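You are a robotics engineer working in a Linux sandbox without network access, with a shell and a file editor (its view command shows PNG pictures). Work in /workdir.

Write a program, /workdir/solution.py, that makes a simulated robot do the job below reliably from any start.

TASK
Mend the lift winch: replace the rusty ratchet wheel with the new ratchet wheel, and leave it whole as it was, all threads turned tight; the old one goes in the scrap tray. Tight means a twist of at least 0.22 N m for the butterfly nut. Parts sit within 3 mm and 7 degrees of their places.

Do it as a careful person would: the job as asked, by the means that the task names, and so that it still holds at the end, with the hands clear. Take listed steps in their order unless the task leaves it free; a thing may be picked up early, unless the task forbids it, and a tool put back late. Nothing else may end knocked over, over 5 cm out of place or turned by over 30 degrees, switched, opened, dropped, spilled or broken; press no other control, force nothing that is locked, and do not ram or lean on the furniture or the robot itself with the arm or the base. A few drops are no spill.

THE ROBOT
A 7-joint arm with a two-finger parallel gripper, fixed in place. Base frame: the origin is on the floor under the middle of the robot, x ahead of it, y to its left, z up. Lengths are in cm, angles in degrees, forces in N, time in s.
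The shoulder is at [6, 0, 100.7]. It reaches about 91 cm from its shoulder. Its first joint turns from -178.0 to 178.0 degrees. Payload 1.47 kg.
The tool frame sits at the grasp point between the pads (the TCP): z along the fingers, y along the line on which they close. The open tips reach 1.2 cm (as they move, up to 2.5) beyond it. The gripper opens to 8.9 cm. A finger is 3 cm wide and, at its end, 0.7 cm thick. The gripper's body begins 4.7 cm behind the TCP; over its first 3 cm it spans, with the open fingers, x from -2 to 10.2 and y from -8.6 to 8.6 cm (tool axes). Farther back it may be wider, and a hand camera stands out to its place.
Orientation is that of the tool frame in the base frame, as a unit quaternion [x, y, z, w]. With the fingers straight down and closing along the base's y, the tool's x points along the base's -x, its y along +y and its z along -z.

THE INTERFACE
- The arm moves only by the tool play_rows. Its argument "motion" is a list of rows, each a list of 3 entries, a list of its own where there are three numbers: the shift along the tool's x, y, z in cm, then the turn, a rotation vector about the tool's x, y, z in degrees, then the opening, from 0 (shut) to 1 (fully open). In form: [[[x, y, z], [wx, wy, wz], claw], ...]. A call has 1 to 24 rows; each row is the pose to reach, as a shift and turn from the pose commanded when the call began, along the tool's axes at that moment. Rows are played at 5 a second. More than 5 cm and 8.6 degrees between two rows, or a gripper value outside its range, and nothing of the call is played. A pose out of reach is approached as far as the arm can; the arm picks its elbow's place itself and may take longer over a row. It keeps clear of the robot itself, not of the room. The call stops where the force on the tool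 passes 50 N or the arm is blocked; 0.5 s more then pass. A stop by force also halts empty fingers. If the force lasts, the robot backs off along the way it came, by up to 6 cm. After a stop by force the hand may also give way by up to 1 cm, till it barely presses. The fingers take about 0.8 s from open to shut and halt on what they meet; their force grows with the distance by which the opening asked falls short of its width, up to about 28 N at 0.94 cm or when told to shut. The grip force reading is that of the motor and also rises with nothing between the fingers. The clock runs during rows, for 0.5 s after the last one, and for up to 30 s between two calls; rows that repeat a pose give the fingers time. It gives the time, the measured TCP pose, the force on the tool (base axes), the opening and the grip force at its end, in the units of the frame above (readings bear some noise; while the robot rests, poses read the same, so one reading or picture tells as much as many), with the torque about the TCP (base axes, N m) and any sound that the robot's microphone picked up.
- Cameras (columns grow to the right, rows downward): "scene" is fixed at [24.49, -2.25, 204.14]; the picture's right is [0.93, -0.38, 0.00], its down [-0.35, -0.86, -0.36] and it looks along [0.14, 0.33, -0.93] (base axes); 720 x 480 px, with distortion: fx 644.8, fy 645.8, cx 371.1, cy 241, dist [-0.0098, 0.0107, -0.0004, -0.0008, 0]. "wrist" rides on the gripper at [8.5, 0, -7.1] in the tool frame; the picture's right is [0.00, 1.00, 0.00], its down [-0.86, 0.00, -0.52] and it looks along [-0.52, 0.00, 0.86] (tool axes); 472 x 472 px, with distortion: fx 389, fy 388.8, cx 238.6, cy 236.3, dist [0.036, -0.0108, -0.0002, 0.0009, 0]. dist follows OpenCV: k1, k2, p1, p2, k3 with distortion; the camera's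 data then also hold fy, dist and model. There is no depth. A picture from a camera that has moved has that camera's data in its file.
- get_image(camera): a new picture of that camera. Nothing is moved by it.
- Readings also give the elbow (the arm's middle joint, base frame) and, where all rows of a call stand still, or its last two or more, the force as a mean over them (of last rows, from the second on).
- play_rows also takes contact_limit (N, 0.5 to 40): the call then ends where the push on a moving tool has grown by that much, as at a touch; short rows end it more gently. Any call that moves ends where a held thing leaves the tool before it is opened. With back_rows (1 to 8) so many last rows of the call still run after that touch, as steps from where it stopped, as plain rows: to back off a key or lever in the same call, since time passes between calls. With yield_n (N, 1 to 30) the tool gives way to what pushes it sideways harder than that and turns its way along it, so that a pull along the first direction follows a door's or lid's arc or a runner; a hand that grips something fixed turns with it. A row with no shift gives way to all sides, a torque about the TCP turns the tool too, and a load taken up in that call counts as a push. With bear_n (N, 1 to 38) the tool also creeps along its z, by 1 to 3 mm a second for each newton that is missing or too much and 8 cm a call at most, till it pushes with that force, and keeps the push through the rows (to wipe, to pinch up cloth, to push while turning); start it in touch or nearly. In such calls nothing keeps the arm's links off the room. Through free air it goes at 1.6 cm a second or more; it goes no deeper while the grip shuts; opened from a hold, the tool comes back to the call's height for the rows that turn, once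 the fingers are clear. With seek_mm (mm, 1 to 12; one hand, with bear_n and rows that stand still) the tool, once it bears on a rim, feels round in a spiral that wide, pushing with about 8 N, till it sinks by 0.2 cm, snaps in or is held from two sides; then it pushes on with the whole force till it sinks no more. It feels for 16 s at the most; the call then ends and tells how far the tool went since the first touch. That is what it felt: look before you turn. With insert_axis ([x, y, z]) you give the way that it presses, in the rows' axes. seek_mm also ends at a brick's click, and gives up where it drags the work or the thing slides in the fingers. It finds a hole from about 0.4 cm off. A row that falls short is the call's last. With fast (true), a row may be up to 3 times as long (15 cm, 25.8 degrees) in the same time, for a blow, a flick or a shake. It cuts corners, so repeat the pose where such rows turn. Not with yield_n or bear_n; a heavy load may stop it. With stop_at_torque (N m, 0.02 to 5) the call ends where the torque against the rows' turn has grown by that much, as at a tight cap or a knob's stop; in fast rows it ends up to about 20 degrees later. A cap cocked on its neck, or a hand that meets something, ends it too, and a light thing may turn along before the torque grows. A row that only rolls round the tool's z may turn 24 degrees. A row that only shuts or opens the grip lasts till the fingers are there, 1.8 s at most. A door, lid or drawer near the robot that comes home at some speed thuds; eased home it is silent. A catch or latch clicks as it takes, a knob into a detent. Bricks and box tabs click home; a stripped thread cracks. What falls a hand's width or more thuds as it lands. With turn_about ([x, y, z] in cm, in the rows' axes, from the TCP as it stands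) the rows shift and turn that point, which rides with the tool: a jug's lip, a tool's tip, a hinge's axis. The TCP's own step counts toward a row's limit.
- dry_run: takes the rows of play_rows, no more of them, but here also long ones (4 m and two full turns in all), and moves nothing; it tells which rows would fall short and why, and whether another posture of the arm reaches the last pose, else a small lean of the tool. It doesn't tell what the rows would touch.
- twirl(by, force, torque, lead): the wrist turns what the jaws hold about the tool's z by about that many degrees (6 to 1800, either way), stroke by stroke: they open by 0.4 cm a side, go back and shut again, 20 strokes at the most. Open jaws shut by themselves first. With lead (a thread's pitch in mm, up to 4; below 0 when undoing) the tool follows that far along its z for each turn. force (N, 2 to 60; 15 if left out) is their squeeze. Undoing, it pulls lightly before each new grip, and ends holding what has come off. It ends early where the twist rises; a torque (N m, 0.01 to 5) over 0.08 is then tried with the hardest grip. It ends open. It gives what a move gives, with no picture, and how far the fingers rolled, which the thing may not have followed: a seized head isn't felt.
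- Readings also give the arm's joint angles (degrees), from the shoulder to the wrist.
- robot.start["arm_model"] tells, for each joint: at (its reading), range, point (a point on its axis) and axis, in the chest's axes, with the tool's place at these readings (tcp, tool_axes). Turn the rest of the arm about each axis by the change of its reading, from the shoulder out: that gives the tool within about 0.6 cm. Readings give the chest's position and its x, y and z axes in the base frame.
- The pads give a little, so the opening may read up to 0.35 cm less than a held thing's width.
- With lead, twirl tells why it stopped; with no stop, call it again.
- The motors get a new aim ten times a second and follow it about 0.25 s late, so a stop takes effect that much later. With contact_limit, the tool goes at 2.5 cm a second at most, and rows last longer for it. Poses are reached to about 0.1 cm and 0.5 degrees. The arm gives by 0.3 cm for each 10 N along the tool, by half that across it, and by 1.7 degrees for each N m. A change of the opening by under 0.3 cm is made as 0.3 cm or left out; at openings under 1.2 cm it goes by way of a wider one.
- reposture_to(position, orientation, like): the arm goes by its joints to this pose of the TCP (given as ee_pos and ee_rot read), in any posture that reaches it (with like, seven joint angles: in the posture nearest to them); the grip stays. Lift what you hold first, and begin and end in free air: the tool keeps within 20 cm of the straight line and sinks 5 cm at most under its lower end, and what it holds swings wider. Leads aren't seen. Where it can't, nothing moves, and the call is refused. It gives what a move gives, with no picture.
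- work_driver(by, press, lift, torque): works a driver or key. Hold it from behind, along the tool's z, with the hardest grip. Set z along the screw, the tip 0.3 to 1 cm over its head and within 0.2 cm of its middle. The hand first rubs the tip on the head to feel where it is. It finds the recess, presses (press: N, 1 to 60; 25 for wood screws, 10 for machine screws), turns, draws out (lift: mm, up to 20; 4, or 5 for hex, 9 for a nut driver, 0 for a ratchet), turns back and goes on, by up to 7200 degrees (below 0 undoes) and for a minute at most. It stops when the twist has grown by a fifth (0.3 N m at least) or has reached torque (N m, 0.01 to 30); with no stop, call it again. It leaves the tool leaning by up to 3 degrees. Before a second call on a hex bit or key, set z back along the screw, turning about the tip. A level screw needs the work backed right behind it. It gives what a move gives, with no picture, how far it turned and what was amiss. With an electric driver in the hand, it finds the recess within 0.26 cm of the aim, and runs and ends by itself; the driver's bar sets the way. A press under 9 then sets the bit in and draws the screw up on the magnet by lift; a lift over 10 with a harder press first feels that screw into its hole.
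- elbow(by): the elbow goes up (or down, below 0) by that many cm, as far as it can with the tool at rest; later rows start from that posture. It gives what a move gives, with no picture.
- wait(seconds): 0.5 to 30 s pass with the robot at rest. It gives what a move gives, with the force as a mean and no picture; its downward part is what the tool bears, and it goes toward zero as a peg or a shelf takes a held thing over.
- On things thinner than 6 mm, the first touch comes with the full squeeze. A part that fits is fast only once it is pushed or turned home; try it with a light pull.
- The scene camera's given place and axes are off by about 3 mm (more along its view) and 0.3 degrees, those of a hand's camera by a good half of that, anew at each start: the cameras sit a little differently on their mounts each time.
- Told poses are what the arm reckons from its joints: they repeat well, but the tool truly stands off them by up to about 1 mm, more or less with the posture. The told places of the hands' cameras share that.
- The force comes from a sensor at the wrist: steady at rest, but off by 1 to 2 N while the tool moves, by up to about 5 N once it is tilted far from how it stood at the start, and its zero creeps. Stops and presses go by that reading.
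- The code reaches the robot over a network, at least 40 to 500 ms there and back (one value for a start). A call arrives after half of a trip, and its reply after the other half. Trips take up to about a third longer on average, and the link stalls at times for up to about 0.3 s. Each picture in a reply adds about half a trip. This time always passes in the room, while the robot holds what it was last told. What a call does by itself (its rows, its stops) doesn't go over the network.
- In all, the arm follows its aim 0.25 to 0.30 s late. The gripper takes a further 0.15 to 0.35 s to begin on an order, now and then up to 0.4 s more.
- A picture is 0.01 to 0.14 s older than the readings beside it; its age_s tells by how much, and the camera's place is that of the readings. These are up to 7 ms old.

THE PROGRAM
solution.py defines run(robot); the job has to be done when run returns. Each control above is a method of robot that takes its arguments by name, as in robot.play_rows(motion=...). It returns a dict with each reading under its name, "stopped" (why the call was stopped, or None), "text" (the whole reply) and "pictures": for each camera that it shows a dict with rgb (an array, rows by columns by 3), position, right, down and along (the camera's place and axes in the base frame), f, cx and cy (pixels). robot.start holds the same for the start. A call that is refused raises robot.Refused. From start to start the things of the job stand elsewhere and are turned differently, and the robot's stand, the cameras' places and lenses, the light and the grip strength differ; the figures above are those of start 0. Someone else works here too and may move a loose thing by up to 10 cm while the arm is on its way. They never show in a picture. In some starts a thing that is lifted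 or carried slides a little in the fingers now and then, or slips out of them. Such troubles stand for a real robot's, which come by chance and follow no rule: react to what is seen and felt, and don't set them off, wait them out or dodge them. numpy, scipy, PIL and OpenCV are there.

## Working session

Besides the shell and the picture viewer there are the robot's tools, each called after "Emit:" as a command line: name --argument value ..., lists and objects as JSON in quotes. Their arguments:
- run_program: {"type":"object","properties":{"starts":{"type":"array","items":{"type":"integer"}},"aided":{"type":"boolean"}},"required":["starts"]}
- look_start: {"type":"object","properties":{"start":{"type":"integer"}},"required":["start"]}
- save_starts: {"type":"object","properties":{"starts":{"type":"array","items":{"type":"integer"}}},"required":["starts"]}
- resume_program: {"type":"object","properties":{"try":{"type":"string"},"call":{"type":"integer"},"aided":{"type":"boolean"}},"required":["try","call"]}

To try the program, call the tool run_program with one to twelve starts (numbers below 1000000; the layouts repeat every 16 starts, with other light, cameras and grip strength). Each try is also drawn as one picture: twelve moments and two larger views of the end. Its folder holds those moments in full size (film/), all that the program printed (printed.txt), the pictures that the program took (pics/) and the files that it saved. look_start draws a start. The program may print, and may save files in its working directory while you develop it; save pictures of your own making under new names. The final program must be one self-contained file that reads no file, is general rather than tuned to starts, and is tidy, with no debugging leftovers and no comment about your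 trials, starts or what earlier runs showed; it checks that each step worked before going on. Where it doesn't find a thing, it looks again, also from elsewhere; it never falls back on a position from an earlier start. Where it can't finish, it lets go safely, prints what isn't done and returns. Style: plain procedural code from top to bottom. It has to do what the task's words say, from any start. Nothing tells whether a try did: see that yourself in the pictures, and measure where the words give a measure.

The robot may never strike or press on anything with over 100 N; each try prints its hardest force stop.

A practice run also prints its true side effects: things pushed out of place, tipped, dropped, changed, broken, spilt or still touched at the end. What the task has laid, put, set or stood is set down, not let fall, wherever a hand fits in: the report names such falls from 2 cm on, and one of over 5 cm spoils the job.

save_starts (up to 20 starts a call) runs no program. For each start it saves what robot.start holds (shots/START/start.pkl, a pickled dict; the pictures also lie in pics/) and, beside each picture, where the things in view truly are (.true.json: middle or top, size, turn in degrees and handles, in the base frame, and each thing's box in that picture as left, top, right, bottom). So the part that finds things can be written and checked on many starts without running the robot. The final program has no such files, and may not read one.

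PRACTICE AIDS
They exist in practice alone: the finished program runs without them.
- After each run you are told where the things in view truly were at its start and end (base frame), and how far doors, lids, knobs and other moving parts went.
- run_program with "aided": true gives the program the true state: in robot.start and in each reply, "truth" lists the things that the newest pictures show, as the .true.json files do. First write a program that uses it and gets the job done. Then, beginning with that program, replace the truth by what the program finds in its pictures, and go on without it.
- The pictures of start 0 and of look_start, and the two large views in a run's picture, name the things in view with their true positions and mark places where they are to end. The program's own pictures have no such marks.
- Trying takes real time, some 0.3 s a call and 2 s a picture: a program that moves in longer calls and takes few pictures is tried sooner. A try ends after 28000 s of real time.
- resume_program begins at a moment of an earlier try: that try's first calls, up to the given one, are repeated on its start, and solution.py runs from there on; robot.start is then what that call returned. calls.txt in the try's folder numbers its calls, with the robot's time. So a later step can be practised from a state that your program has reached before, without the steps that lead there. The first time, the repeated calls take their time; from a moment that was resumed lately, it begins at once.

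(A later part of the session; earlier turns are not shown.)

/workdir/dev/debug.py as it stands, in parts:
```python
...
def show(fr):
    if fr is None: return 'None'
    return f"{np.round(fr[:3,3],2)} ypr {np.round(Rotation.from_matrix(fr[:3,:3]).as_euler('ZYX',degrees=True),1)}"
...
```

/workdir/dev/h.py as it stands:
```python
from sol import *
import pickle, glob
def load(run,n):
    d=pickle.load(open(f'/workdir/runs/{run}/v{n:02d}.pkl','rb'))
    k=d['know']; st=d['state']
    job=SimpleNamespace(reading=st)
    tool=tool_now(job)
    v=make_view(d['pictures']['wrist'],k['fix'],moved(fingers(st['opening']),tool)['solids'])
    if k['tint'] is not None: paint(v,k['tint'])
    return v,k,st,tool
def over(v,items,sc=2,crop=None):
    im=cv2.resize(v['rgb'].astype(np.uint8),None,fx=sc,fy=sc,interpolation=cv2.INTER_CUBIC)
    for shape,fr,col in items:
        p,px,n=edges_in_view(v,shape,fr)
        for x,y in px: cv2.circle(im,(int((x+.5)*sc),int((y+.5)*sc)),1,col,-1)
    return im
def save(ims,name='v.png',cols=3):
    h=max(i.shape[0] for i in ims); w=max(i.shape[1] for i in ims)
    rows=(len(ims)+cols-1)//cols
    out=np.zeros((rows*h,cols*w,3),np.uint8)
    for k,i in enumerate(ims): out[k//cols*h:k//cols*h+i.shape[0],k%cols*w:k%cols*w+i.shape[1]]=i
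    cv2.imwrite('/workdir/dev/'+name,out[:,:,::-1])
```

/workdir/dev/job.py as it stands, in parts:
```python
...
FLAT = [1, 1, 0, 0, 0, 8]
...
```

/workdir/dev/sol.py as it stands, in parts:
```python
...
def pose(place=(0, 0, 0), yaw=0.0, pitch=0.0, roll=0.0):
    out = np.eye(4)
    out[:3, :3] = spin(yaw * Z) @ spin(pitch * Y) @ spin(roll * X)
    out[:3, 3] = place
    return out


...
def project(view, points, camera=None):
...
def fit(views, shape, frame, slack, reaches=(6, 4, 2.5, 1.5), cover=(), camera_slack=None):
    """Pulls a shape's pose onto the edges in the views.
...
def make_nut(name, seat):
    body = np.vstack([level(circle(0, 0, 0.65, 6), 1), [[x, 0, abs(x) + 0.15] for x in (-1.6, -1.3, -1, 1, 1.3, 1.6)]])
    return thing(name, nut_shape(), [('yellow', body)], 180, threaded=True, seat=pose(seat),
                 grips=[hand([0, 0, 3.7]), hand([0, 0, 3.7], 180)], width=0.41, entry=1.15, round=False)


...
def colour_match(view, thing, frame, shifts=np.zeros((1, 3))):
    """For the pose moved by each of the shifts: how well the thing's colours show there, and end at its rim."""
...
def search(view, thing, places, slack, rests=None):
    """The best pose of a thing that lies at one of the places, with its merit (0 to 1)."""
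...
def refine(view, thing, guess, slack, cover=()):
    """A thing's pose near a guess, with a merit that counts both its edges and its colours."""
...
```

```bash
cd /workdir; cat > dev/summ.py <<'E'
import sys,re
for f in sys.argv[1:]:
    print('#########',f)
    last=None
    for l in open(f'/workdir/runs/{f}/printed.txt'):
        l=l.rstrip()
        if l.startswith(('wings','lift','draw','   [v')) :
            if l.startswith('   [v'): last=l.split()[0]
            if l.startswith('wings') and ' t=' in l: J=re.search(r'j=\[[^]]*\]',l).group(0)
            continue
        if l.startswith('snug'):
            p=l.split('; '); l=f'snug n={len(p)-1} first {p[0][5:]} last {p[-2][5:]} '+p[-1][:150]
        l=re.sub(r' T=\[[^]]*\]','',l); l=re.sub(r' p=\[[^]]*\]','',l); l=re.sub(r'(\.\d\d)\d+',r'\1',l); l=re.sub(' +',' ',l)
        if l.startswith(('held','close','hunt','seated')): l=f'{last} '+l
        if l.startswith(('  File',' File','Trace')): continue
        print(l[:200])
E
python3 dev/summ.py 012_start2 012_start3 012_start7 012_start13 | grep -v "^lay\|^=====\|^still free [0-9]* 0\|^rough\|^near\|^winch\|^The new"
```

```text
######### 012_start2
felt 0.36
new wheel [26.79 49.03 74.04] ypr [66.6 0. 0. ] 0.90
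scrap tray [55.84 17.71 74.04] ypr [134.9 0. 0. ] 0.88
[v07] held crank's nut was [ 0. -0. 3.69] ypr [ 0. 0. -180.] now [0.02 0.09 3.69] ypr [ 0.5 0. 180. ] 0.49 [([40.7, 30.0, 80.9], -45.0, 0), ([46.3, 40.0, 82.1], -43.0, 0)]
still free 113 1
[v08] held crank was [-3.95 0. 3.67] ypr [180. 0. 180.] now [-3.98 0.04 3.55] ypr [-179.9 1.4 -180. ] 0.58 [([33.0, 54.8, 83.3], -45.0, 15)]
still free 56 7
[v09] held guard's nut was [-0. -0. 3.69] ypr [ 0. 0. -180.] now [0.07 0.06 3.69] ypr [ 0. 0. 180.] 0.53 [([53.2, 33.0, 81.9], 131.0, 1), ([46.3, 40.0, 75.0], -43.0, 0)]
[v10] held ratchet guard was [ 1.59 -0. 2.47] ypr [180. 0.1 180. ] now [1.53 0.06 2.47] ypr [180. 0.1 180. ] 0.91 [([21.6, 40.7, 81.9], -45.0, 0)]
still free 156 14
[v11] held ratchet guard was [ 1.53 -0. 2.47] ypr [180. 0.1 180. ] now [1.51 0.03 2.47] ypr [-180. 0.1 180. ] 0.86 [([14.5, 52.8, 81.9], -45.0, 0)]
still free 156 10
[v12] close scrap tray [55.91 17.67 74.04] ypr [134.7 0. 0. ] 0.76 [([55.9, 17.7, 75.4], -45.0, 0)]
[v14] close new wheel [26.85 48.96 74.04] ypr [66.5 0. 0. ] 0.91 [([26.8, 48.9, 75.1], -24.0, 0)]
[v15] held new wheel was [-0.01 -0. 3.52] ypr [ 60.1 0. 180. ] now [-0.03 0.01 3.52] ypr [ 59.9 0. -180. ] 0.65 [([37.4, 33.3, 86.6], -45.0, 0)]
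feel new wheel 0 [0. 0. 0.] 4.56 err [0.03 0.06] t=356.0 yaw=104.7 F=[0.3,-0.6,-0.5] op=2.3 j=[-29,31,80,126,-38,55,-30] [([37.5, 33.3, 83.7], -45.0, 1)]
[v16] held new wheel was [-0.03 -0. 3.52] ypr [ 59.9 0. 180. ] now [-0.06 -0.01 3.52] ypr [ 59.9 0. 180. ] 0.76 [([37.5, 33.3, 83.7], -45.0, 1)]
feel new wheel 1 [ 0.07 -0.07 0. ] 4.52 err [-0.03 0.04] t=359.7 yaw=104.7 F=[-0.3,-0.5,0.2] op=2.3 j=[-29,31,80,126,-38,55,-30] [([37.5, 33.3, 83.6], -45.0, 1)]
feel new wheel 2 [0.07 0.07 0. ] 4.62 err [-0.04 0.02] t=363.3 yaw=104.7 F=[-0.2,-0.7,-0.6] op=2.3 j=[-28,31,80,126,-38,55,-30] [([37.5, 33.4, 83.7], -45.0, 1)]
feel new wheel 3 [-0.07 0.07 0. ] 4.6 err [0.1 0.01] t=366.8 yaw=104.7 F=[-0.1,-0.3,-0.6] op=2.3 j=[-28,31,80,126,-38,55,-30] [([37.5, 33.4, 83.7], -45.0, 1)]
feel new wheel 4 [-0.04 0.03 0. ] 4.55 err [0.08 0.01] t=370.4 yaw=104.7 F=[0.0,-0.4,0.1] op=2.3 j=[-28,31,80,126,-38,55,-30] [([37.5, 33.4, 83.7], -45.0, 1)]
[v17] held new wheel was [-0.06 -0. 3.52] ypr [ 59.9 -0. 180. ] now [-0.06 -0.02 3.52] ypr [ 59.9 0. -180. ] 0.76 [([37.5, 33.4, 83.7], -45.0, 1)]
feel new wheel 5 [-0.07 -0.07 0. ] -0.02 err [ 0.09 -0.01] t=377.3 yaw=104.8 F=[1.0,-1.2,-0.1] op=2.3 j=[-22,33,71,128,-43,50,-27] [([37.5, 33.3, 79.1], -45.0, 0)]
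[v18] seated new wheel [-0.05 0. 0.04] ypr [-0.3 -0.1 0.2] 0.9 [([37.5, 33.3, 79.1], -45.0, 0)]
[v19] close ratchet guard [13.42 53.97 74.04] ypr [-45.2 0. 0. ] 0.96 [([14.5, 52.8, 74.9], -45.0, 0)]
[v20] held ratchet guard was [ 1.64 -0. 2.48] ypr [180. -0.1 180. ] now [1.64 0.05 2.48] ypr [-179.9 -0.1 180. ] 0.78 [([38.6, 32.1, 86.4], -45.0, 0)]
feel ratchet guard 0 [0. 0. 0.] -0.01 err [-0. 0.03] t=399.9 yaw=134.8 F=[0.2,-0.1,-0.6] op=5.8 j=[-25,41,74,127,-52,53,-54] [([38.6, 32.2, 79.0], -45.0, 0)]
[v21] seated ratchet guard [-0.1 0.08 0.03] ypr [-0.1 -0.2 -0.3] 0.93 [([38.6, 32.2, 78.9], -45.0, 0)]
[v22] close guard's nut [53.37 32.97 74.04] ypr [131. 0. 0.] 0.79 [([53.3, 32.9, 75.0], 131.0, 0), ([46.3, 40.0, 75.0], -43.0, 0)]
[v23] held guard's nut was [-0.01 -0. 3.69] ypr [ 0. -0.3 -180. ] now [-0.07 0.03 3.69] ypr [ -0. -0.3 180. ] 0.64 [([40.8, 30.0, 83.7], 135.0, 1), ([46.3, 40.0, 75.0], -43.0, 0)]
feel guard's nut 0 [0. 0. 0.] 0.76 err [-0. -0.06] t=417.7 yaw=135.0 F=[0.2,0.2,-0.4] op=0.4 j=[-34,37,80,126,-45,56,-62] [([40.7, 30.0, 81.7], 135.0, 0), ([46.3, 40.0, 75.0], -43.0, 0)]
snug n=14 first -0.13 124.6 last 0.39 106.0 t=530.0 yaw=105.8 F=[0.4,-0.4,-0.7] op=0.43 j=[19,10,22,129,-6,42,-61] [([40.7, 30.0, 80.9], 106.0, 0), ([46.3
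[v24] seated guard's nut [-0. -0.02 0.08] ypr [ 1.2 -0. 0.4] 0.81 [([40.7, 30.0, 80.9], 106.0, 0), ([46.3, 40.0, 75.0], -43.0, 0)]
[v25] close crank [36.7 51.03 74.36] ypr [-45.3 -12.8 0. ] 0.82 [([33.0, 54.7, 76.5], -45.0, 13)]
[v26] held crank was [-3.89 0. 3.66] ypr [180. -0.1 180. ] now [-3.9 0.07 3.63] ypr [-179.9 0.8 -180. ] 0.71 [([34.3, 36.5, 88.6], -45.0, 0)]
feel crank 0 [0. 0. 0.] 0.03 err [-0.02 0.02] t=551.2 yaw=135.1 F=[0.2,-0.4,-2.1] op=1.76 j=[21,10,30,129,-7,42,-79] [([34.2, 36.5, 83.6], -45.0, 1)]
[v27] seated crank [-0.03 0.06 0.22] ypr [ 0.3 -1.6 -0.6] 0.79 [([34.2, 36.5, 83.4], -45.0, 2)]
[v28] close crank's nut [46.36 40.11 74.04] ypr [136.2 0. 0. ] 0.84 [([40.7, 30.0, 80.9], 106.0, 0), ([46.3, 40.0, 75.0], -43.0, 0)]
[v29] held crank's nut was [-0.03 -0. 3.7 ] ypr [ 0. 0.2 -180. ] now [-0.07 0.01 3.7 ] ypr [ 0.1 0.2 180. ] 0.65 [([40.7, 30.0, 80.9], 106.0, 0), ([37.5, 33.2, 86.6], -45.0, 0)]
feel crank's nut 0 [0. 0. 0.] 0.77 err [ 0.02 -0.06] t=568.8 yaw=135.3 F=[0.5,-0.2,-0.8] op=0.4 j=[17,6,30,128,-4,47,-86] [([40.7, 30.0, 80.9], 106.0, 0), ([37.5, 33.2, 84.6], -45.0, 0)]
snug n=15 first -0.15 -26.1 last 0.42 -45.8 t=673.5 yaw=-45.8 F=[0.6,-0.3,-0.5] op=0.43 j=[36,6,11,128,-2,46,94] [([40.7, 30.0, 80.9], 106.0, 0), ([37.5
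[v30] seated crank's nut [ 0.03 -0.02 0.15] ypr [1.8 0.4 0.2] 0.83 [([40.7, 30.0, 80.9], 106.0, 0), ([37.5, 33.2, 83.9], -45.0, 0)]
######### 012_start3
felt 0.50
new wheel [23.14 50.31 74.03] ypr [73.7 0. 0. ] 0.95
scrap tray [56.03 24.6 74.03] ypr [134.8 0. 0. ] 0.83
[v07] held crank's nut was [-0. -0. 3.69] ypr [ 0. 0. -180.] now [ 0.03 -0.01 3.77] ypr [ -0. 2. 180.] 0.28 [([40.7, 37.0, 80.9], -45.0, 0), ([53.3, 37.3, 82.1], -39.0, 1)]
[v08] held crank was [-3.84 0. 3.67] ypr [180. -0.4 180. ] now [-3.81 0.05 3.58] ypr [-179.9 1.2 -180. ] 0.53 [([30.8, 59.3, 83.3], -45.0, 15)]
still free 43 2
[v09] held guard's nut was [ 0. -0. 3.69] ypr [ 0. 0. -180.] now [0.1 0.08 3.69] ypr [ 0.1 0. 180. ] 0.38 [([42.5, 24.7, 82.0], -44.0, 1), ([53.3, 37.3, 75.0], -39.0, 0)]
[v10] held ratchet guard was [ 1.73 -0. 2.4 ] ypr [180. -0.5 180. ] now [1.66 0.04 2.38] ypr [-180. -0.2 -180. ] 0.96 [([16.3, 60.7, 81.7], -46.0, 1)]
[v11] close scrap tray [55.99 24.68 74.03] ypr [134.8 0. 0. ] 0.73 [([55.9, 24.7, 75.4], -45.0, 0)]
[v13] close new wheel [23.14 50.32 74.03] ypr [73.9 0. 0. ] 0.97 [([23.0, 50.4, 75.1], 164.0, 0)]
[v14] held new wheel was [-0.07 -0. 3.6 ] ypr [ 44.7 -0. 180. ] now [-0.13 0.12 3.6 ] ypr [ 45. -0. 180.] 0.77 [([37.5, 40.4, 86.6], 134.0, 0)]
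feel new wheel 0 [0. 0. 0.] 4.52 err [-0.01 -0.07] t=346.5 yaw=89.8 F=[-0.4,-0.6,-0.2] op=2.4 j=[4,23,51,115,-23,52,-22] [([37.6, 40.4, 83.7], 134.0, 0)]
[v15] held new wheel was [-0.13 -0. 3.6 ] ypr [ 45. -0. 180.] now [-0.11 0.12 3.6 ] ypr [ 45.2 -0. 180. ] 0.82 [([37.6, 40.4, 83.7], 134.0, 0)]
feel new wheel 1 [ 0.07 -0.07 0. ] 4.54 err [-0.01 -0.01] t=350.6 yaw=90.3 F=[-0.7,-0.4,0.1] op=2.4 j=[4,23,51,115,-23,52,-22] [([37.7, 40.3, 83.7], 135.0, 1)]
feel new wheel 2 [ 0.02 -0.09 0. ] 4.48 err [-0.02 -0.01] t=354.5 yaw=90.3 F=[-0.7,-0.2,0.1] op=2.4 j=[4,23,51,116,-23,52,-22] [([37.6, 40.3, 83.7], 135.0, 1)]
feel new wheel 3 [-0.02 -0.1 0. ] 4.46 err [-0.02 0. ] t=358.4 yaw=90.3 F=[-0.6,-0.2,0.2] op=2.4 j=[4,23,51,116,-23,51,-22] [([37.6, 40.3, 83.7], 135.0, 0)]
feel new wheel 4 [-0.07 -0.11 0. ] -0.11 err [-0.01 0.01] t=365.4 yaw=90.3 F=[0.0,-0.5,0.2] op=2.4 j=[8,28,47,117,-28,46,-19] [([37.5, 40.3, 79.1], 135.0, 0)]
[v16] seated new wheel [ 0.01 -0.04 -0.01] ypr [-0.1 0.2 0.2] 0.88 [([37.5, 40.3, 79.1], 135.0, 0)]
[v17] close ratchet guard [15.21 61.73 74.03] ypr [-45.8 0. 0. ] 0.98 [([16.2, 60.6, 74.9], -46.0, 0)]
[v18] held ratchet guard was [ 1.58 -0. 2.51] ypr [180. 0.1 180. ] now [1.6 0.03 2.5 ] ypr [-180. 0.4 -180. ] 0.94 [([38.6, 39.2, 86.3], -45.0, 0)]
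feel ratchet guard 0 [0. 0. 0.] 0.03 err [-0.02 0.07] t=388.8 yaw=134.8 F=[0.1,-0.1,0.3] op=5.8 j=[0,33,54,117,-36,48,-60] [([38.7, 39.2, 79.0], -45.0, 0)]
[v19] seated ratchet guard [-0.07 0.09 0. ] ypr [-0.2 -0.3 -0.4] 0.96 [([38.7, 39.2, 78.9], -45.0, 0)]
[v20] close guard's nut [42.37 24.99 74.03] ypr [132.6 0. 0. ] 0.17 [([42.6, 24.6, 75.0], -44.0, 0), ([53.3, 37.3, 75.0], -39.0, 0)]
 searched [42.37 24.99 74.03] ypr [132.6 0. 0. ] 0.17
[v21] hunt guard's nut [42.77 24.49 74.03] ypr [135.7 0. 0. ] 0.94 [([42.6, 24.6, 75.0], -44.0, 0), ([53.3, 37.3, 75.0], -39.0, 0)]
[v22] close guard's nut [42.74 24.51 74.03] ypr [135.3 0. 0. ] 0.86 [([42.6, 24.6, 75.0], -44.0, 0), ([53.3, 37.3, 75.0], -39.0, 0)]
[v23] held guard's nut was [ 0.02 -0. 3.67] ypr [180. 0. 180.] now [-0.04 -0.01 3.65] ypr [ 180. -0.9 -180. ] 0.7 [([40.8, 37.1, 83.8], -45.0, 0), ([53.3, 37.3, 75.0], -39.0, 0)]
feel guard's nut 0 [0. 0. 0.] 0.76 err [-0.1 0.02] t=415.9 yaw=-45.2 F=[-1.1,1.6,-2.7] op=0.4 j=[-77,-31,118,116,36,54,66] [([40.7, 37.0, 81.7], -45.0, 0), ([53.3, 37.3, 75.0], -39.0, 0)]
snug n=18 first -0.11 112.4 last 0.48 88.4 t=552.2 yaw=88.2 F=[0.6,-0.2,0.1] op=0.44 j=[-92,-22,137,118,21,47,-56] [([40.7, 37.0, 80.9], -91.0, 0), ([53
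[v24] seated guard's nut [-0. 0.02 -0.04] ypr [ 0.9 -0.2 -0. ] 0.82 [([40.7, 37.0, 80.9], -91.0, 0), ([53.3, 37.3, 75.0], -39.0, 0)]
[v25] close crank [34.55 55.54 74.35] ypr [-45.4 -12.8 0. ] 0.81 [([30.8, 59.3, 76.5], -45.0, 13)]
[v26] held crank was [-3.89 0. 3.72] ypr [180. -0.2 180. ] now [-3.9 0.06 3.72] ypr [179.9 -0.2 180. ] 0.51 [([34.3, 43.6, 88.7], -45.0, 0)]
feel crank 0 [0. 0. 0.] 2.35 err [ 0.03 -0.02] t=572.6 yaw=135.6 F=[-0.5,0.3,-2.0] op=1.8 j=[-91,-20,144,114,14,51,-90] [([34.3, 43.5, 85.9], -45.0, 0)]
[v27] held crank was [-3.9 0. 3.72] ypr [180. -0.2 180. ] now [-3.91 0.05 3.72] ypr [-180. -0.2 180. ] 0.44 [([34.3, 43.5, 85.9], -45.0, 0)]
feel crank 1 [ 0.07 -0.07 0. ] 2.4 err [0.05 0.06] t=576.9 yaw=135.4 F=[-0.3,0.2,-2.2] op=1.8 j=[-90,-20,144,114,14,51,-89] [([34.4, 43.6, 85.9], -45.0, 1)]
feel crank 2 [0.07 0.07 0. ] 2.38 err [ 0.03 -0.06] t=580.8 yaw=135.4 F=[-0.1,0.1,-2.1] op=1.8 j=[-90,-20,144,114,15,51,-90] [([34.4, 43.6, 85.9], -45.0, 1)]
feel crank 3 [-0.07 0.07 0. ] 2.32 err [ 0.08 -0.02] t=584.6 yaw=135.4 F=[-0.2,-0.1,-1.8] op=1.8 j=[-90,-20,143,114,15,51,-90] [([34.3, 43.6, 85.8], -45.0, 1)]
feel crank 4 [-0.07 -0.07 0. ] -0.04 err [0.05 0.05] t=590.2 yaw=135.4 F=[-0.4,0.1,-1.7] op=1.8 j=[-90,-22,144,115,17,48,-91] [([34.2, 43.6, 83.5], -45.0, 1)]
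[v28] seated crank [-0.07 -0.01 0.11] ypr [-0.1 -1.4 -0. ] 0.71 [([34.2, 43.6, 83.4], -45.0, 2)]
[v29] close crank's nut [52.89 37.7 74.03] ypr [140.8 0. 0. ] 0.17 [([40.7, 37.0, 80.9], -91.0, 0), ([53.3, 37.3, 75.0], -39.0, 0)]
 searched [77.97 38.26 74.03] ypr [150.2 0. 0. ] 0.52
[v30] hunt crank's nut [53.4 37.26 74.03] ypr [140.9 0. 0. ] 0.89 [([40.7, 37.0, 80.9], -91.0, 0), ([53.3, 37.3, 75.0], -39.0, 0)]
[v31] close crank's nut [53.4 37.24 74.03] ypr [140.8 0. 0. ] 0.8 [([40.7, 37.0, 80.9], -91.0, 0), ([53.3, 37.3, 75.0], -39.0, 0)]
[v32] held crank's nut was [ 0.04 -0. 3.66] ypr [180. 0.1 180. ] now [-0.02 -0.01 3.66] ypr [180. 0.1 180. ] 0.68 [([40.7, 37.0, 80.9], -91.0, 0), ([37.5, 40.2, 86.6], -44.0, 0)]
feel crank's nut 0 [0. 0. 0.] 0.79 err [-0.05 -0.03] t=618.3 yaw=-44.3 F=[-0.3,0.5,0.4] op=0.4 j=[-63,-41,104,113,45,64,65] [([40.7, 37.0, 80.9], -91.0, 0), ([37.5, 40.3, 84.6], -44.0, 0)]
snug n=16 first -0.15 -25.9 last 0.64 -46.8 t=732.1 yaw=-46.8 F=[1.8,2.4,0.4] op=0.44 j=[-62,-45,102,113,50,66,66] [([40.7, 37.0, 80.9], -91.0, 0), ([37.
[v33] seated crank's nut [ 0.01 -0.03 0.07] ypr [2.2 0.5 0.3] 0.79 [([40.7, 37.0, 80.9], -91.0, 0), ([37.5, 40.3, 83.9], -46.0, 0)]
######### 012_start7
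felt -0.33
new wheel [53.98 53.02 73.9 ] ypr [61.6 0. 0. ] 0.95
scrap tray [66.67 28.29 73.9 ] ypr [135.6 0. 0. ] 0.78
[v07] held crank's nut was [-0. -0. 3.69] ypr [ 0. 0. -180.] now [-0.17 0.08 3.69] ypr [ 0.1 0. 180. ] 0.46 [([51.3, 40.6, 80.9], -45.0, 0), ([37.4, 62.7, 82.0], -44.0, 0)]
[v08] held crank was [-3.91 0. 3.7 ] ypr [180. 0.1 180. ] now [-3.9 0.06 3.64] ypr [179.8 1.9 180. ] 0.56 [([33.3, 56.4, 83.3], -45.0, 15)]
[v09] held guard's nut was [-0. -0. 3.69] ypr [ 0. 0. -180.] now [-0.07 0.06 3.69] ypr [ 0.1 0. 180. ] 0.41 [([43.1, 57.8, 81.9], 131.0, 0), ([37.3, 62.8, 75.0], -44.0, 0)]
[v10] held ratchet guard was [ 1.6 -0. 2.45] ypr [180. -0.2 180. ] now [1.6 0.06 2.66] ypr [179.9 -0.1 180. ] 0.84 [([25.2, 67.7, 81.7], -45.0, 0)]
[v11] close scrap tray [66.66 28.25 73.9 ] ypr [135.4 0. 0. ] 0.63 [([66.5, 28.3, 75.4], -45.0, 0)]
 searched [66.52 28.12 73.9 ] ypr [135.1 0. 0. ] 0.71
[v13] close new wheel [54.08 52.94 73.9 ] ypr [61.2 0. 0. ] 0.86 [([54.0, 53.1, 75.1], 151.0, 0)]
[v14] held new wheel was [ 0.02 -0. 3.48] ypr [ -0.2 0. 180. ] now [0.01 0.04 4.08] ypr [ -0.2 1. 180. ] 0.71 [([48.2, 43.7, 86.0], 135.0, 1)]
feel new wheel 0 [0. 0. 0.] 4.4 err [-0.03 0.08] t=339.7 yaw=45.0 F=[-0.1,0.3,-0.5] op=2.33 j=[37,34,12,88,-7,60,5] [([48.2, 43.8, 83.5], 135.0, 1)]
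[v15] held new wheel was [ 0.01 -0. 4.08] ypr [ -0.2 1. 180. ] now [-0.03 0.09 4.08] ypr [ -0.3 1. 180. ] 0.69 [([48.2, 43.8, 83.5], 135.0, 1)]
feel new wheel 1 [ 0.07 -0.07 0. ] 4.42 err [-0.1 0.13] t=343.5 yaw=45.0 F=[-0.4,0.8,-1.2] op=2.33 j=[37,34,12,88,-7,60,5] [([48.2, 43.8, 83.5], 135.0, 2)]
feel new wheel 2 [0.07 0.07 0. ] 4.51 err [-0.05 0.04] t=347.0 yaw=45.0 F=[0.4,0.3,-1.1] op=2.33 j=[37,34,12,88,-7,60,5] [([48.2, 43.9, 83.6], 135.0, 5)]
feel new wheel 3 [-0.07 0.07 0. ] 3.52 err [0.02 0.05] t=351.4 yaw=45.0 F=[0.3,0.2,0.7] op=2.33 j=[37,34,12,89,-8,59,6] [([48.1, 43.9, 82.7], 135.0, 5)]
feel new wheel 4 [-0.07 -0.07 0. ] 3.35 err [0.02 0.07] t=355.1 yaw=45.1 F=[0.3,1.9,-1.4] op=2.33 j=[37,34,12,89,-7,58,5] [([48.1, 43.8, 82.5], 135.0, 3)]
[v16] held new wheel was [-0.03 -0. 4.08] ypr [ -0.3 1. 180. ] now [-0.06 0.04 4.08] ypr [ -0.7 1. 180. ] 0.69 [([48.1, 43.8, 82.5], 135.0, 3)]
feel new wheel 5 [-0.07 -0.02 0. ] -0.0 err [-0.04 0.02] t=361.1 yaw=44.6 F=[-0.7,-0.4,0.5] op=2.33 j=[37,37,11,90,-8,54,6] [([48.1, 43.8, 79.2], 135.0, 1)]
[v17] seated new wheel [0.02 0. 0.06] ypr [-0. 0.2 0.1] 0.86 [([48.1, 43.8, 79.1], 135.0, 0)]
[v18] close ratchet guard [24.29 68.67 73.9 ] ypr [-44.4 0. 0. ] 0.95 [([25.2, 67.7, 74.9], -45.0, 0)]
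 !! 374.5 stopped in row 7: the held thing left the tool; the commanded pose is now the measured one
the ratchet guard slipped out of the fingers; fetching it anew
[v19] hunt ratchet guard [24.15 68.94 73.9 ] ypr [-38.4 0. 0. ] 0.98 [([25.2, 68.0, 74.9], -39.0, 0)]
[v20] close ratchet guard [24.12 68.93 73.9 ] ypr [-38.5 0. 0. ] 0.97 [([25.2, 68.0, 74.9], -39.0, 0)]
[v21] held ratchet guard was [-1.6 -0. 2.44] ypr [ 0. 0.1 -180. ] now [-1.64 -0.04 2.5 ] ypr [ -0. -0. -180.] 0.92 [([49.3, 42.7, 86.3], -45.0, 0)]
feel ratchet guard 0 [0. 0. 0.] -0.02 err [-0. 0.03] t=400.0 yaw=-44.5 F=[0.0,-0.3,1.1] op=5.8 j=[48,37,-4,92,3,50,87] [([49.3, 42.7, 78.9], -45.0, 0)]
[v22] seated ratchet guard [0.06 0.12 0.07] ypr [ 0.1 0.5 -0.5] 0.88 [([49.3, 42.7, 78.9], -45.0, 0)]
[v23] close guard's nut [43.23 57.77 73.9 ] ypr [131.8 0. 0. ] 0.84 [([43.1, 57.9, 75.0], 131.0, 0), ([37.3, 62.8, 75.0], -44.0, 0)]
[v24] held guard's nut was [-0.02 -0. 3.63] ypr [180. 0.1 180. ] now [ 0.02 -0.09 3.63] ypr [-179.8 0.1 180. ] 0.68 [([51.4, 40.6, 83.7], 135.0, 1), ([37.3, 62.8, 75.0], -44.0, 0)]
feel guard's nut 0 [0. 0. 0.] 0.99 err [-0.03 -0.02] t=420.3 yaw=-44.4 F=[0.0,-0.1,0.4] op=0.4 j=[45,34,-4,91,3,55,84] [([51.4, 40.6, 81.9], 135.0, 0), ([37.3, 62.8, 75.0], -44.0, 0)]
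[v25] held guard's nut was [ 0.02 -0. 3.63] ypr [180. 0.1 180. ] now [ 0.05 -0.03 3.63] ypr [180. 0.1 180. ] 0.54 [([51.4, 40.6, 81.9], 135.0, 0), ([37.3, 62.8, 75.0], -44.0, 0)]
feel guard's nut 1 [ 0.07 -0.07 0. ] 0.78 err [-0.11 0.02] t=424.2 yaw=-44.4 F=[-2.0,-0.8,2.2] op=0.4 j=[45,34,-4,91,3,55,84] [([51.3, 40.6, 81.7], 135.0, 0), ([37.3, 62.8, 75.0], -44.0, 0)]
snug n=11 first -0.14 120.2 last 0.42 106.5 t=535.0 yaw=106.3 F=[0.6,1.5,0.6] op=0.45 j=[31,35,13,91,-9,55,-59] [([51.3, 40.6, 80.9], 107.0, 0), ([37.3, 62.
[v26] seated guard's nut [0.01 0.05 0.02] ypr [ 1.1 0.2 -0.3] 0.82 [([51.3, 40.6, 80.9], 107.0, 0), ([37.3, 62.8, 75.0], -44.0, 0)]
[v27] close crank [37.13 52.66 74.22] ypr [-44.6 -12.8 0. ] 0.78 [([33.3, 56.4, 76.5], -45.0, 13)]
[v28] held crank was [-3.9 0. 3.73] ypr [180. 0. 180.] now [-3.88 0.05 3.66] ypr [179.9 0.4 180. ] 0.59 [([44.9, 47.0, 88.6], -44.0, 0)]
feel crank 0 [0. 0. 0.] 2.36 err [-0.01 0.04] t=553.8 yaw=135.7 F=[-0.7,0.2,-1.6] op=1.75 j=[33,34,22,90,-14,58,-78] [([44.9, 47.1, 85.8], -44.0, 0)]
[v29] held crank was [-3.88 0. 3.66] ypr [180. 0.4 180. ] now [-3.87 0.05 3.71] ypr [179.9 0.6 180. ] 0.65 [([44.9, 47.1, 85.8], -44.0, 0)]
feel crank 1 [-0.05 0.01 0. ] 0.04 err [-0.01 0.03] t=559.0 yaw=136.2 F=[-0.1,-0.6,-0.5] op=1.75 j=[32,36,21,91,-14,56,-78] [([44.8, 47.0, 83.5], -44.0, 0)]
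[v30] seated crank [-0.08 0.1 0.24] ypr [-0. -0.5 -0.4] 0.69 [([44.8, 47.2, 83.4], -45.0, 2)]
[v31] close crank's nut [37.45 62.75 73.9 ] ypr [136.1 0. 0. ] 0.8 [([51.3, 40.6, 80.9], 107.0, 0), ([37.3, 62.8, 75.0], -44.0, 0)]
 !! 570.1 stopped in row 5: the held thing left the tool; the commanded pose is now the measured one
the crank's nut slipped out of the fingers; fetching it anew
[v32] hunt crank's nut [37.81 62.48 73.9 ] ypr [137.9 0. 0. ] 0.58 [([51.3, 40.6, 80.9], 107.0, 0), ([37.3, 62.9, 75.0], -44.0, 0)]
[v33] close crank's nut [37.86 62.51 73.9 ] ypr [141.3 0. 0. ] 0.45 [([51.3, 40.6, 80.9], 107.0, 0), ([37.3, 62.9, 75.0], -44.0, 0)]
 searched [37.11 63.02 73.9 ] ypr [136.9 0. 0. ] 0.5
[v34] hunt crank's nut [37.77 62.49 73.9 ] ypr [136.7 0. 0. ] 0.65 [([51.3, 40.6, 80.9], 107.0, 0), ([37.3, 62.9, 75.0], -44.0, 0)]
[v35] close crank's nut [37.51 62.78 73.9 ] ypr [137. 0. 0.] 0.84 [([51.3, 40.6, 80.9], 107.0, 0), ([37.3, 62.9, 75.0], -44.0, 0)]
[v36] held crank's nut was [-0.03 -0. 3.71] ypr [ 0. -0. -180.] now [-0.08 0.08 3.99] ypr [ 0.4 -0.5 180. ] 0.45 [([51.3, 40.6, 80.9], 107.0, 0), ([48.2, 43.9, 86.4], -45.0, 1)]
feel crank's nut 0 [0. 0. 0.] 0.79 err [ 0.01 -0.01] t=601.5 yaw=135.6 F=[0.2,0.4,1.1] op=0.4 j=[28,34,23,89,-14,61,-81] [([51.3, 40.6, 80.9], 107.0, 0), ([48.1, 43.8, 84.6], -45.0, 0)]
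snug n=14 first -0.16 -27.3 last 0.49 -45.4 t=704.5 yaw=-45.4 F=[0.7,0.0,0.6] op=0.45 j=[61,34,-19,90,12,59,84] [([51.3, 40.6, 80.9], 107.0, 0), ([48.1, 4
[v37] seated crank's nut [0.03 0.02 0.2 ] ypr [ 1.5 0.6 -0.2] 0.69 [([51.3, 40.6, 80.9], 107.0, 0), ([48.1, 43.8, 83.9], -45.0, 0)]
######### 012_start13
felt 0.45
new wheel [38.17 39.47 73.97] ypr [50.8 0. 0. ] 0.87
scrap tray [66.33 28.12 73.97] ypr [134.6 0. 0. ] 0.88
[v07] held crank's nut was [-0. -0. 3.69] ypr [ 0. 0. -180.] now [ 0.05 -0.13 3.74] ypr [ 0.4 -0.4 180. ] 0.58 [([51.3, 40.6, 80.9], -45.0, 0), ([31.2, 55.8, 81.8], -44.0, 0)]
[v08] held crank was [-3.91 0. 3.61] ypr [180. 0.1 180. ] now [-3.74 -0.1 3.61] ypr [-179.9 0.1 180. ] 0.6 [([36.9, 60.0, 83.2], -45.0, 15)]
[v09] held guard's nut was [ 0. -0. 3.69] ypr [ 0. 0. -180.] now [ 0.14 -0.13 3.69] ypr [ 0.2 0. 180. ] 0.62 [([52.2, 27.5, 81.6], 132.0, 0), ([31.1, 55.8, 75.0], -44.0, 0)]
[v10] held ratchet guard was [ 1.64 -0. 2.44] ypr [180. 0.2 180. ] now [ 1.63 -0.08 2.44] ypr [179.9 0.2 180. ] 0.89 [([23.7, 62.6, 82.0], -45.0, 0)]
 !! 294.9 stopped in row 1: the held thing left the tool; the commanded pose is now the measured one
the ratchet guard slipped out of the fingers; looking for it
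[v11] hunt ratchet guard [22.55 63.49 73.97] ypr [-45.4 0. 0. ] 1.0 [([23.7, 62.4, 74.9], -45.0, 0)]
[v12] close ratchet guard [22.52 63.5 73.97] ypr [-45.3 0. 0. ] 0.97 [([23.7, 62.4, 74.9], -45.0, 0)]
[v13] held ratchet guard was [-1.58 -0. 2.4 ] ypr [ 0. 0.1 -180. ] now [-1.59 0.05 2.4 ] ypr [ 0.4 0.1 180. ] 0.93 [([23.0, 62.7, 81.8], -45.0, 0)]
[v14] close scrap tray [66.44 28.18 73.97] ypr [134.8 0. 0. ] 0.83 [([66.5, 28.3, 75.4], -45.0, 0)]
[v16] close new wheel [38.19 39.48 73.97] ypr [50.9 0. 0. ] 0.88 [([38.3, 39.5, 75.1], 51.0, 0)]
[v17] held new wheel was [-0.03 -0. 3.52] ypr [ 0. -0. 180.] now [-0.06 -0.02 3.52] ypr [ 0. -0. 180.] 0.81 [([48.2, 43.8, 86.6], 45.0, 0)]
feel new wheel 0 [0. 0. 0.] 4.49 err [-0.01 0. ] t=359.6 yaw=45.0 F=[0.2,-0.2,-1.2] op=2.31 j=[36,33,13,90,-8,58,6] [([48.2, 43.9, 83.6], 45.0, 3)]
[v18] held new wheel was [-0.06 -0. 3.52] ypr [ 0. -0. 180.] now [-0.15 0. 3.6 ] ypr [ -0.1 -1.9 -180. ] 0.84 [([48.2, 43.9, 83.6], 45.0, 3)]
feel new wheel 1 [ 0.07 -0.07 0. ] 4.45 err [-0.06 0.05] t=363.4 yaw=44.6 F=[-0.5,-0.2,-0.2] op=2.31 j=[36,32,13,93,-8,54,6] [([48.2, 43.8, 83.7], 45.0, 1)]
feel new wheel 2 [0.07 0.07 0. ] 4.48 err [-0.04 -0.06] t=367.0 yaw=44.6 F=[-0.6,-1.0,-0.8] op=2.31 j=[36,32,13,93,-8,55,6] [([48.2, 43.9, 83.7], 45.0, 1)]
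feel new wheel 3 [-0.07 0.07 0. ] 4.32 err [-0.04 -0.05] t=370.8 yaw=44.6 F=[-0.2,-1.1,-1.3] op=2.31 j=[36,32,13,93,-8,54,7] [([48.1, 43.9, 83.5], 45.0, 1)]
feel new wheel 4 [-0.09 0.02 0. ] 4.3 err [-0.03 -0.01] t=374.5 yaw=44.6 F=[0.2,-1.0,-1.8] op=2.31 j=[36,32,13,93,-8,54,7] [([48.1, 43.9, 83.5], 45.0, 1)]
[v19] held new wheel was [-0.15 -0. 3.6 ] ypr [ -0.1 -1.9 -180. ] now [-0.16 0. 3.6 ] ypr [ 0.3 -1.9 -180. ] 0.74 [([48.1, 43.9, 83.5], 45.0, 1)]
feel new wheel 5 [-0.16 -0.05 0. ] -0.1 err [0.02 0.03] t=380.9 yaw=45.1 F=[-0.2,-1.1,2.2] op=2.31 j=[36,35,12,96,-9,48,7] [([48.1, 43.9, 79.1], 45.0, 1)]
[v20] seated new wheel [-0.01 0.04 0. ] ypr [ 0.9 -0. -0.5] 0.94 [([48.1, 43.8, 79.1], 46.0, 0)]
[v21] close ratchet guard [21.81 63.8 73.97] ypr [-45.6 0. 0. ] 0.99 [([23.0, 62.7, 74.9], -45.0, 0)]
[v22] held ratchet guard was [ 1.62 -0. 2.48] ypr [180. 0.3 180. ] now [ 1.66 -0.09 2.48] ypr [-179.7 0.3 -180. ] 0.94 [([49.2, 42.6, 86.3], -46.0, 0)]
feel ratchet guard 0 [0. 0. 0.] 0.03 err [0.06 0. ] t=404.5 yaw=134.5 F=[0.2,0.6,-0.3] op=5.8 j=[23,40,27,92,-21,53,-77] [([49.3, 42.6, 79.0], -46.0, 0)]
[v23] seated ratchet guard [ 0.03 -0.03 0.01] ypr [-0.5 -0.1 0.1] 0.94 [([49.2, 42.6, 78.9], -46.0, 0)]
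[v24] close guard's nut [52.3 27.28 73.97] ypr [132.2 0. 0. ] 0.89 [([52.4, 27.3, 75.0], 132.0, 0), ([31.1, 55.8, 75.0], -44.0, 0)]
[v25] held guard's nut was [-0.03 -0. 3.67] ypr [ 0. -0.1 -180. ] now [-0.13 -0.07 3.67] ypr [ -0.1 -0.1 -180. ] 0.55 [([51.3, 40.5, 83.7], 135.0, 0), ([31.1, 55.8, 75.0], -44.0, 0)]
feel guard's nut 0 [0. 0. 0.] 0.72 err [0.1 0.05] t=422.5 yaw=134.8 F=[2.6,1.5,0.1] op=0.39 j=[19,37,29,91,-20,57,-81] [([51.3, 40.6, 81.7], 135.0, 0), ([31.1, 55.8, 75.0], -44.0, 0)]
snug n=13 first -0.08 126.1 last 0.43 108.8 t=538.4 yaw=108.6 F=[0.1,0.2,0.1] op=0.44 j=[26,36,20,92,-14,55,-58] [([51.3, 40.6, 80.9], 109.0, 0), ([31.1
[v26] seated guard's nut [ 0.04 -0.02 0.11] ypr [0.3 0.4 0.4] 0.88 [([51.3, 40.6, 80.9], 109.0, 0), ([31.1, 55.8, 75.0], -44.0, 0)]
[v27] close crank [40.54 56.1 74.29] ypr [-45.3 -12.8 0. ] 0.85 [([37.0, 59.8, 76.5], -45.0, 13)]
[v28] held crank was [-3.95 0. 3.67] ypr [180. 0.2 180. ] now [-3.99 -0.09 3.64] ypr [-179.5 1.4 -180. ] 0.66 [([44.8, 46.9, 88.7], -45.0, 0)]
feel crank 0 [0. 0. 0.] 0.08 err [0.01 0.1 ] t=558.9 yaw=134.8 F=[0.9,0.1,-1.1] op=1.77 j=[29,37,26,90,-17,56,-75] [([44.9, 47.0, 83.6], -45.0, 1)]
[v29] seated crank [-0.08 0.01 0.17] ypr [-0.1 -0.3 0.3] 0.76 [([44.8, 47.1, 83.4], -45.0, 2)]
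[v30] close crank's nut [31.1 55.77 73.97] ypr [135.8 0. 0. ] 0.84 [([51.3, 40.6, 80.9], 109.0, 0), ([31.1, 55.8, 75.0], -44.0, 0)]
[v31] held crank's nut was [ 0. -0. 3.7] ypr [ 0. 0.1 -180. ] now [ 0.01 -0.03 3.7 ] ypr [ -0. 0.1 -180. ] 0.51 [([51.3, 40.6, 80.9], 109.0, 0), ([48.0, 43.8, 86.6], -45.0, 0)]
feel crank's nut 0 [0. 0. 0.] 0.83 err [0.07 0.08] t=578.7 yaw=134.8 F=[0.1,-0.2,0.4] op=0.39 j=[26,34,26,89,-17,61,-79] [([51.3, 40.6, 80.9], 109.0, 0), ([48.1, 43.8, 84.6], -45.0, 0)]
snug n=17 first -0.12 -23.7 last 0.5 -46.2 t=684.1 yaw=-46.2 F=[0.2,-0.5,0.1] op=0.44 j=[57,33,-14,90,8,58,87] [([51.3, 40.6, 80.9], 109.0, 0), ([48.1, 
[v32] seated crank's nut [0.04 0.01 0.15] ypr [ 1.6 0.6 -0. ] 0.9 [([51.3, 40.6, 80.9], 109.0, 0), ([48.1, 43.8, 83.9], -45.0, 0)]
```

```bash
cd /workdir/dev && python3 - <<'E'
from h import *
ims=[]
for run,n in (('012_start1',7),('012_start1',10),('012_start2',10),('012_start3',20)):
    v,k,st,tool=load(run,n)
    im=v['rgb'].astype(np.uint8); ims.append(im)
    m=np.zeros_like(im); c=v['colours']
    m[c['table']>0]=(90,60,30); m[c['grey']>0]=(120,120,120); m[c['rust']>0]=(200,100,0); m[c['yellow']>0]=(255,255,0); m[c['red']>0]=(255,0,0); m[c['blue']>0]=(0,0,255); m[c['paper']>0]=(255,255,255)
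    ims.append(m); print(k['tint'])
for r in ('012_start1','012_start12'): ims.append(cv2.resize(cv2.imread(f'../runs/{r}/map.png'),None,fx=.78,fy=.78))
save(ims,cols=4)
E
```

```text
[0.16 0.19 5.07]
[0.16 0.19 5.07]
[0.14 0.17 4.76]
[0.14 0.18 4.8 ]
```

View /workdir/dev/v.png

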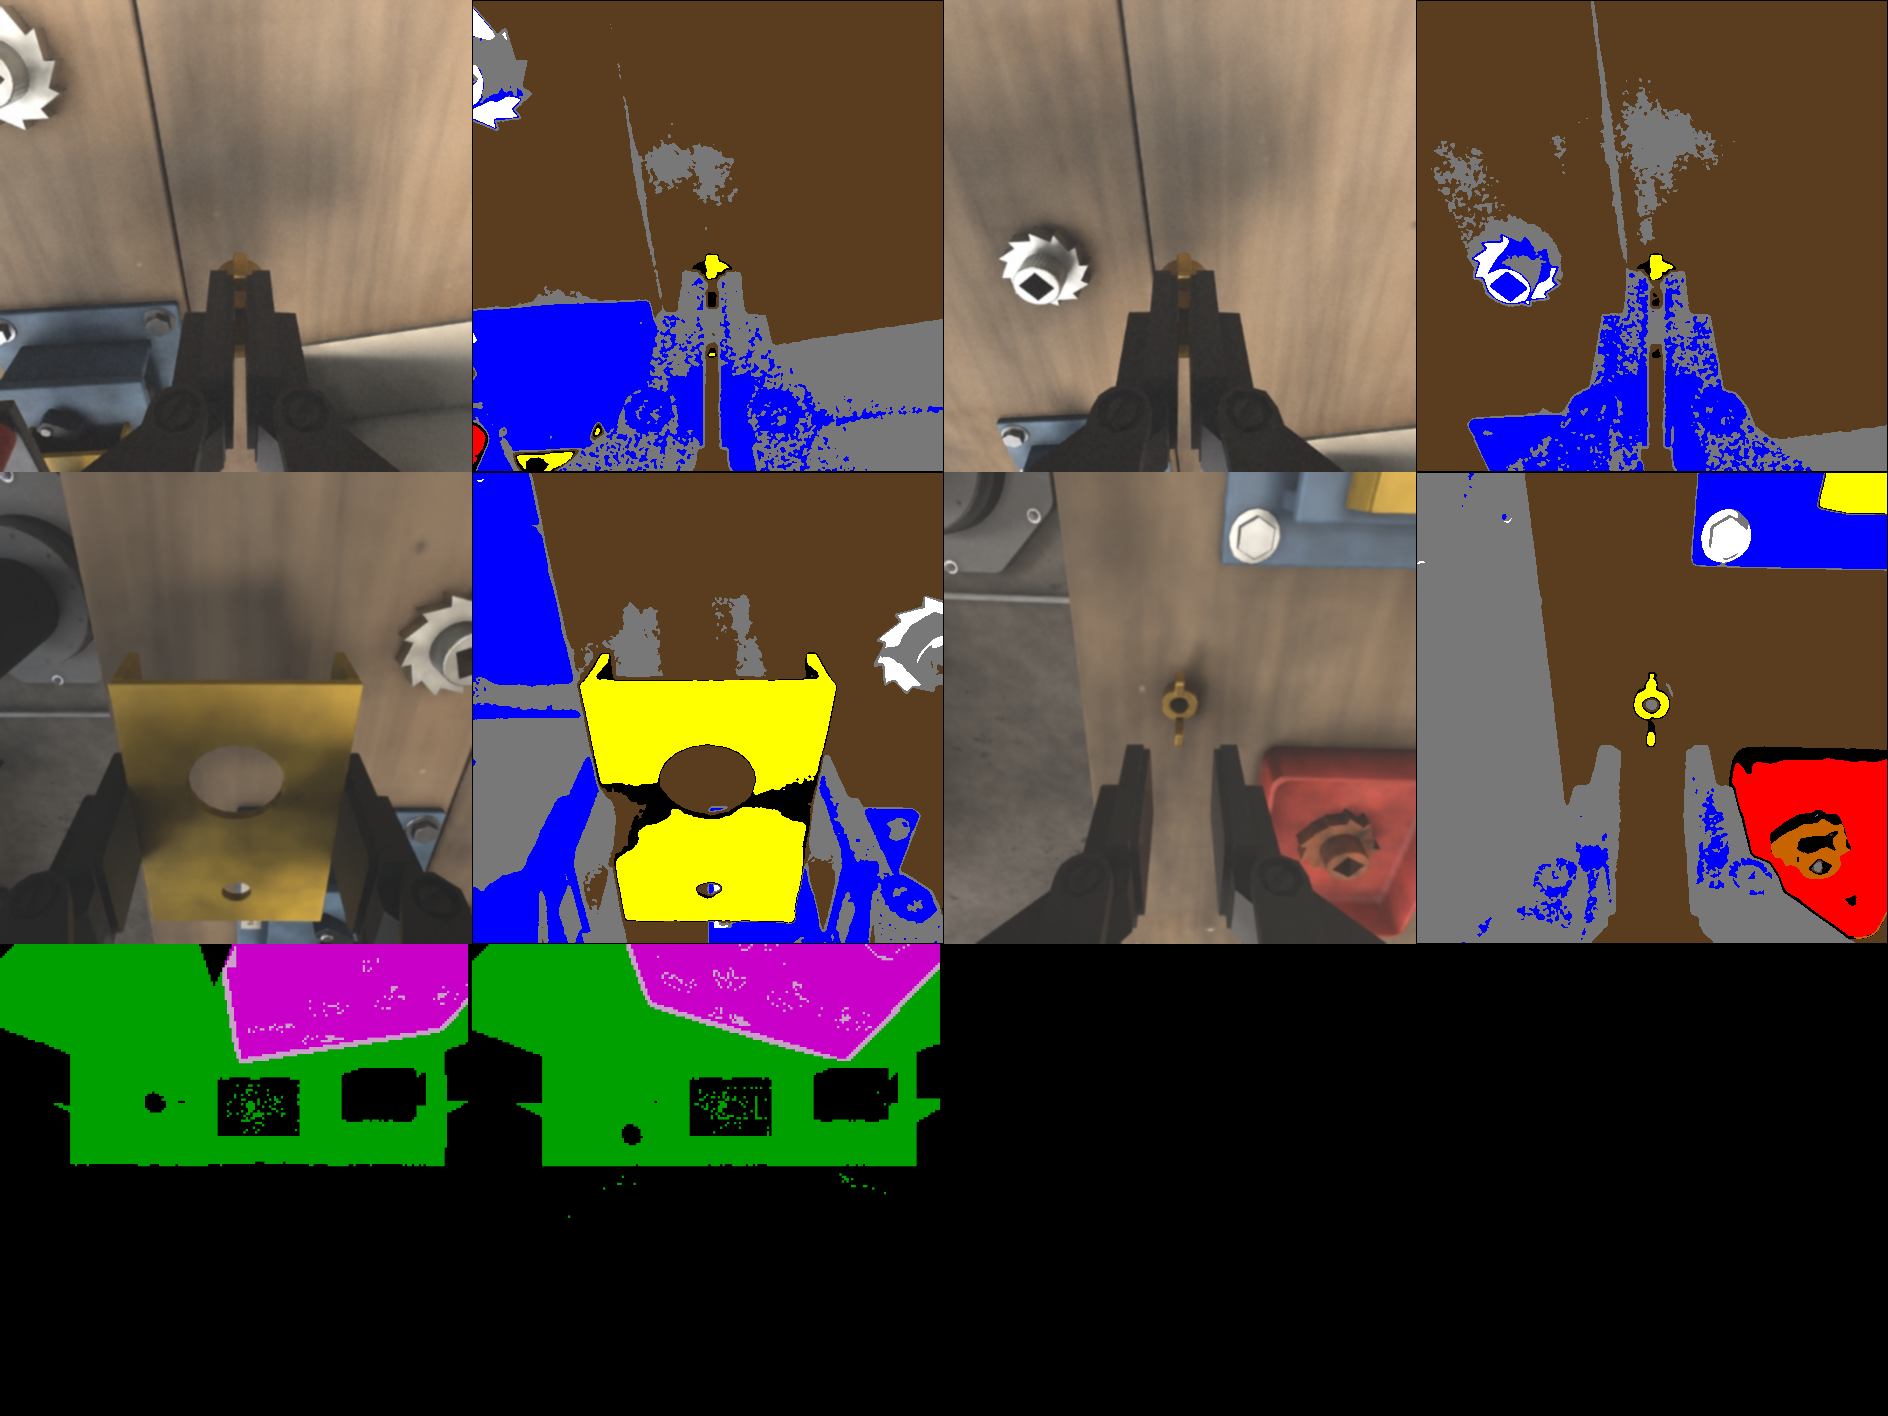

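```bash
cd /workdir/dev && python3 - <<'E'
from h import *
ims=[]
N=make_nut('n',[0,0,0])
for run,n,name in (('012_start3',20,"guard's nut"),('012_start3',29,"crank's nut"),('012_start7',33,"crank's nut")):
    v,k,st,tool=load(run,n)
    fr=k['things'][name]['frame']
    t=min([t for t in st['truth'] if 'nut' in t['name']],key=lambda t:np.linalg.norm(np.array(t['centre'][:2])-fr[:2,3]))
    tr=pose(t['centre'][:2]+[fr[2,3]],t['yaw'])
    f2,m=refine(v,N,fr,FLAT); f3,m3=refine(v,N,tr,FLAT)
    print(show(fr),show(tr),show(f2),m,show(f3),m3, fit([v],N.shape,tr,FLAT,(3,2,1.5))[1], colour_match(v,N,tr))
    c=project(v,tr[:3,3]).astype(int)
    for items in ([(N.shape,tr,(0,255,0))],[(N.shape,f2,(255,0,0))]):
        im=over(v,items,sc=5)
        ims.append(im[max(c[1]*5-220,0):c[1]*5+300,c[0]*5-260:c[0]*5+260])
save(ims,cols=4)
E
```

```text
[42.2  25.04 74.03] ypr [136.7   0.    0. ] [42.6  24.6  74.03] ypr [-44.   0.   0.] [42.37 24.99 74.03] ypr [132.6   0.    0. ] 0.17267285287380219 [42.76 24.48 74.03] ypr [-44.4   0.    0. ] 0.8532211780548096 0.7904279232025146 [0.83]
[52.8  37.77 74.03] ypr [141.9   0.    0. ] [53.3  37.3  74.03] ypr [-39.   0.   0.] [52.89 37.7  74.03] ypr [140.8   0.    0. ] 0.17010445892810822 [53.35 37.32 74.03] ypr [-39.3   0.    0. ] 0.8066937327384949 0.7383005023002625 [0.83]
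[37.81 62.48 73.9 ] ypr [137.9   0.    0. ] [37.3 62.9 73.9] ypr [-44.   0.   0.] [37.86 62.51 73.9 ] ypr [141.3   0.    0. ] 0.4494036138057709 [37.44 62.75 73.9 ] ypr [-43.2   0.    0. ] 0.8008910417556763 0.645012617111206 [0.92]
```

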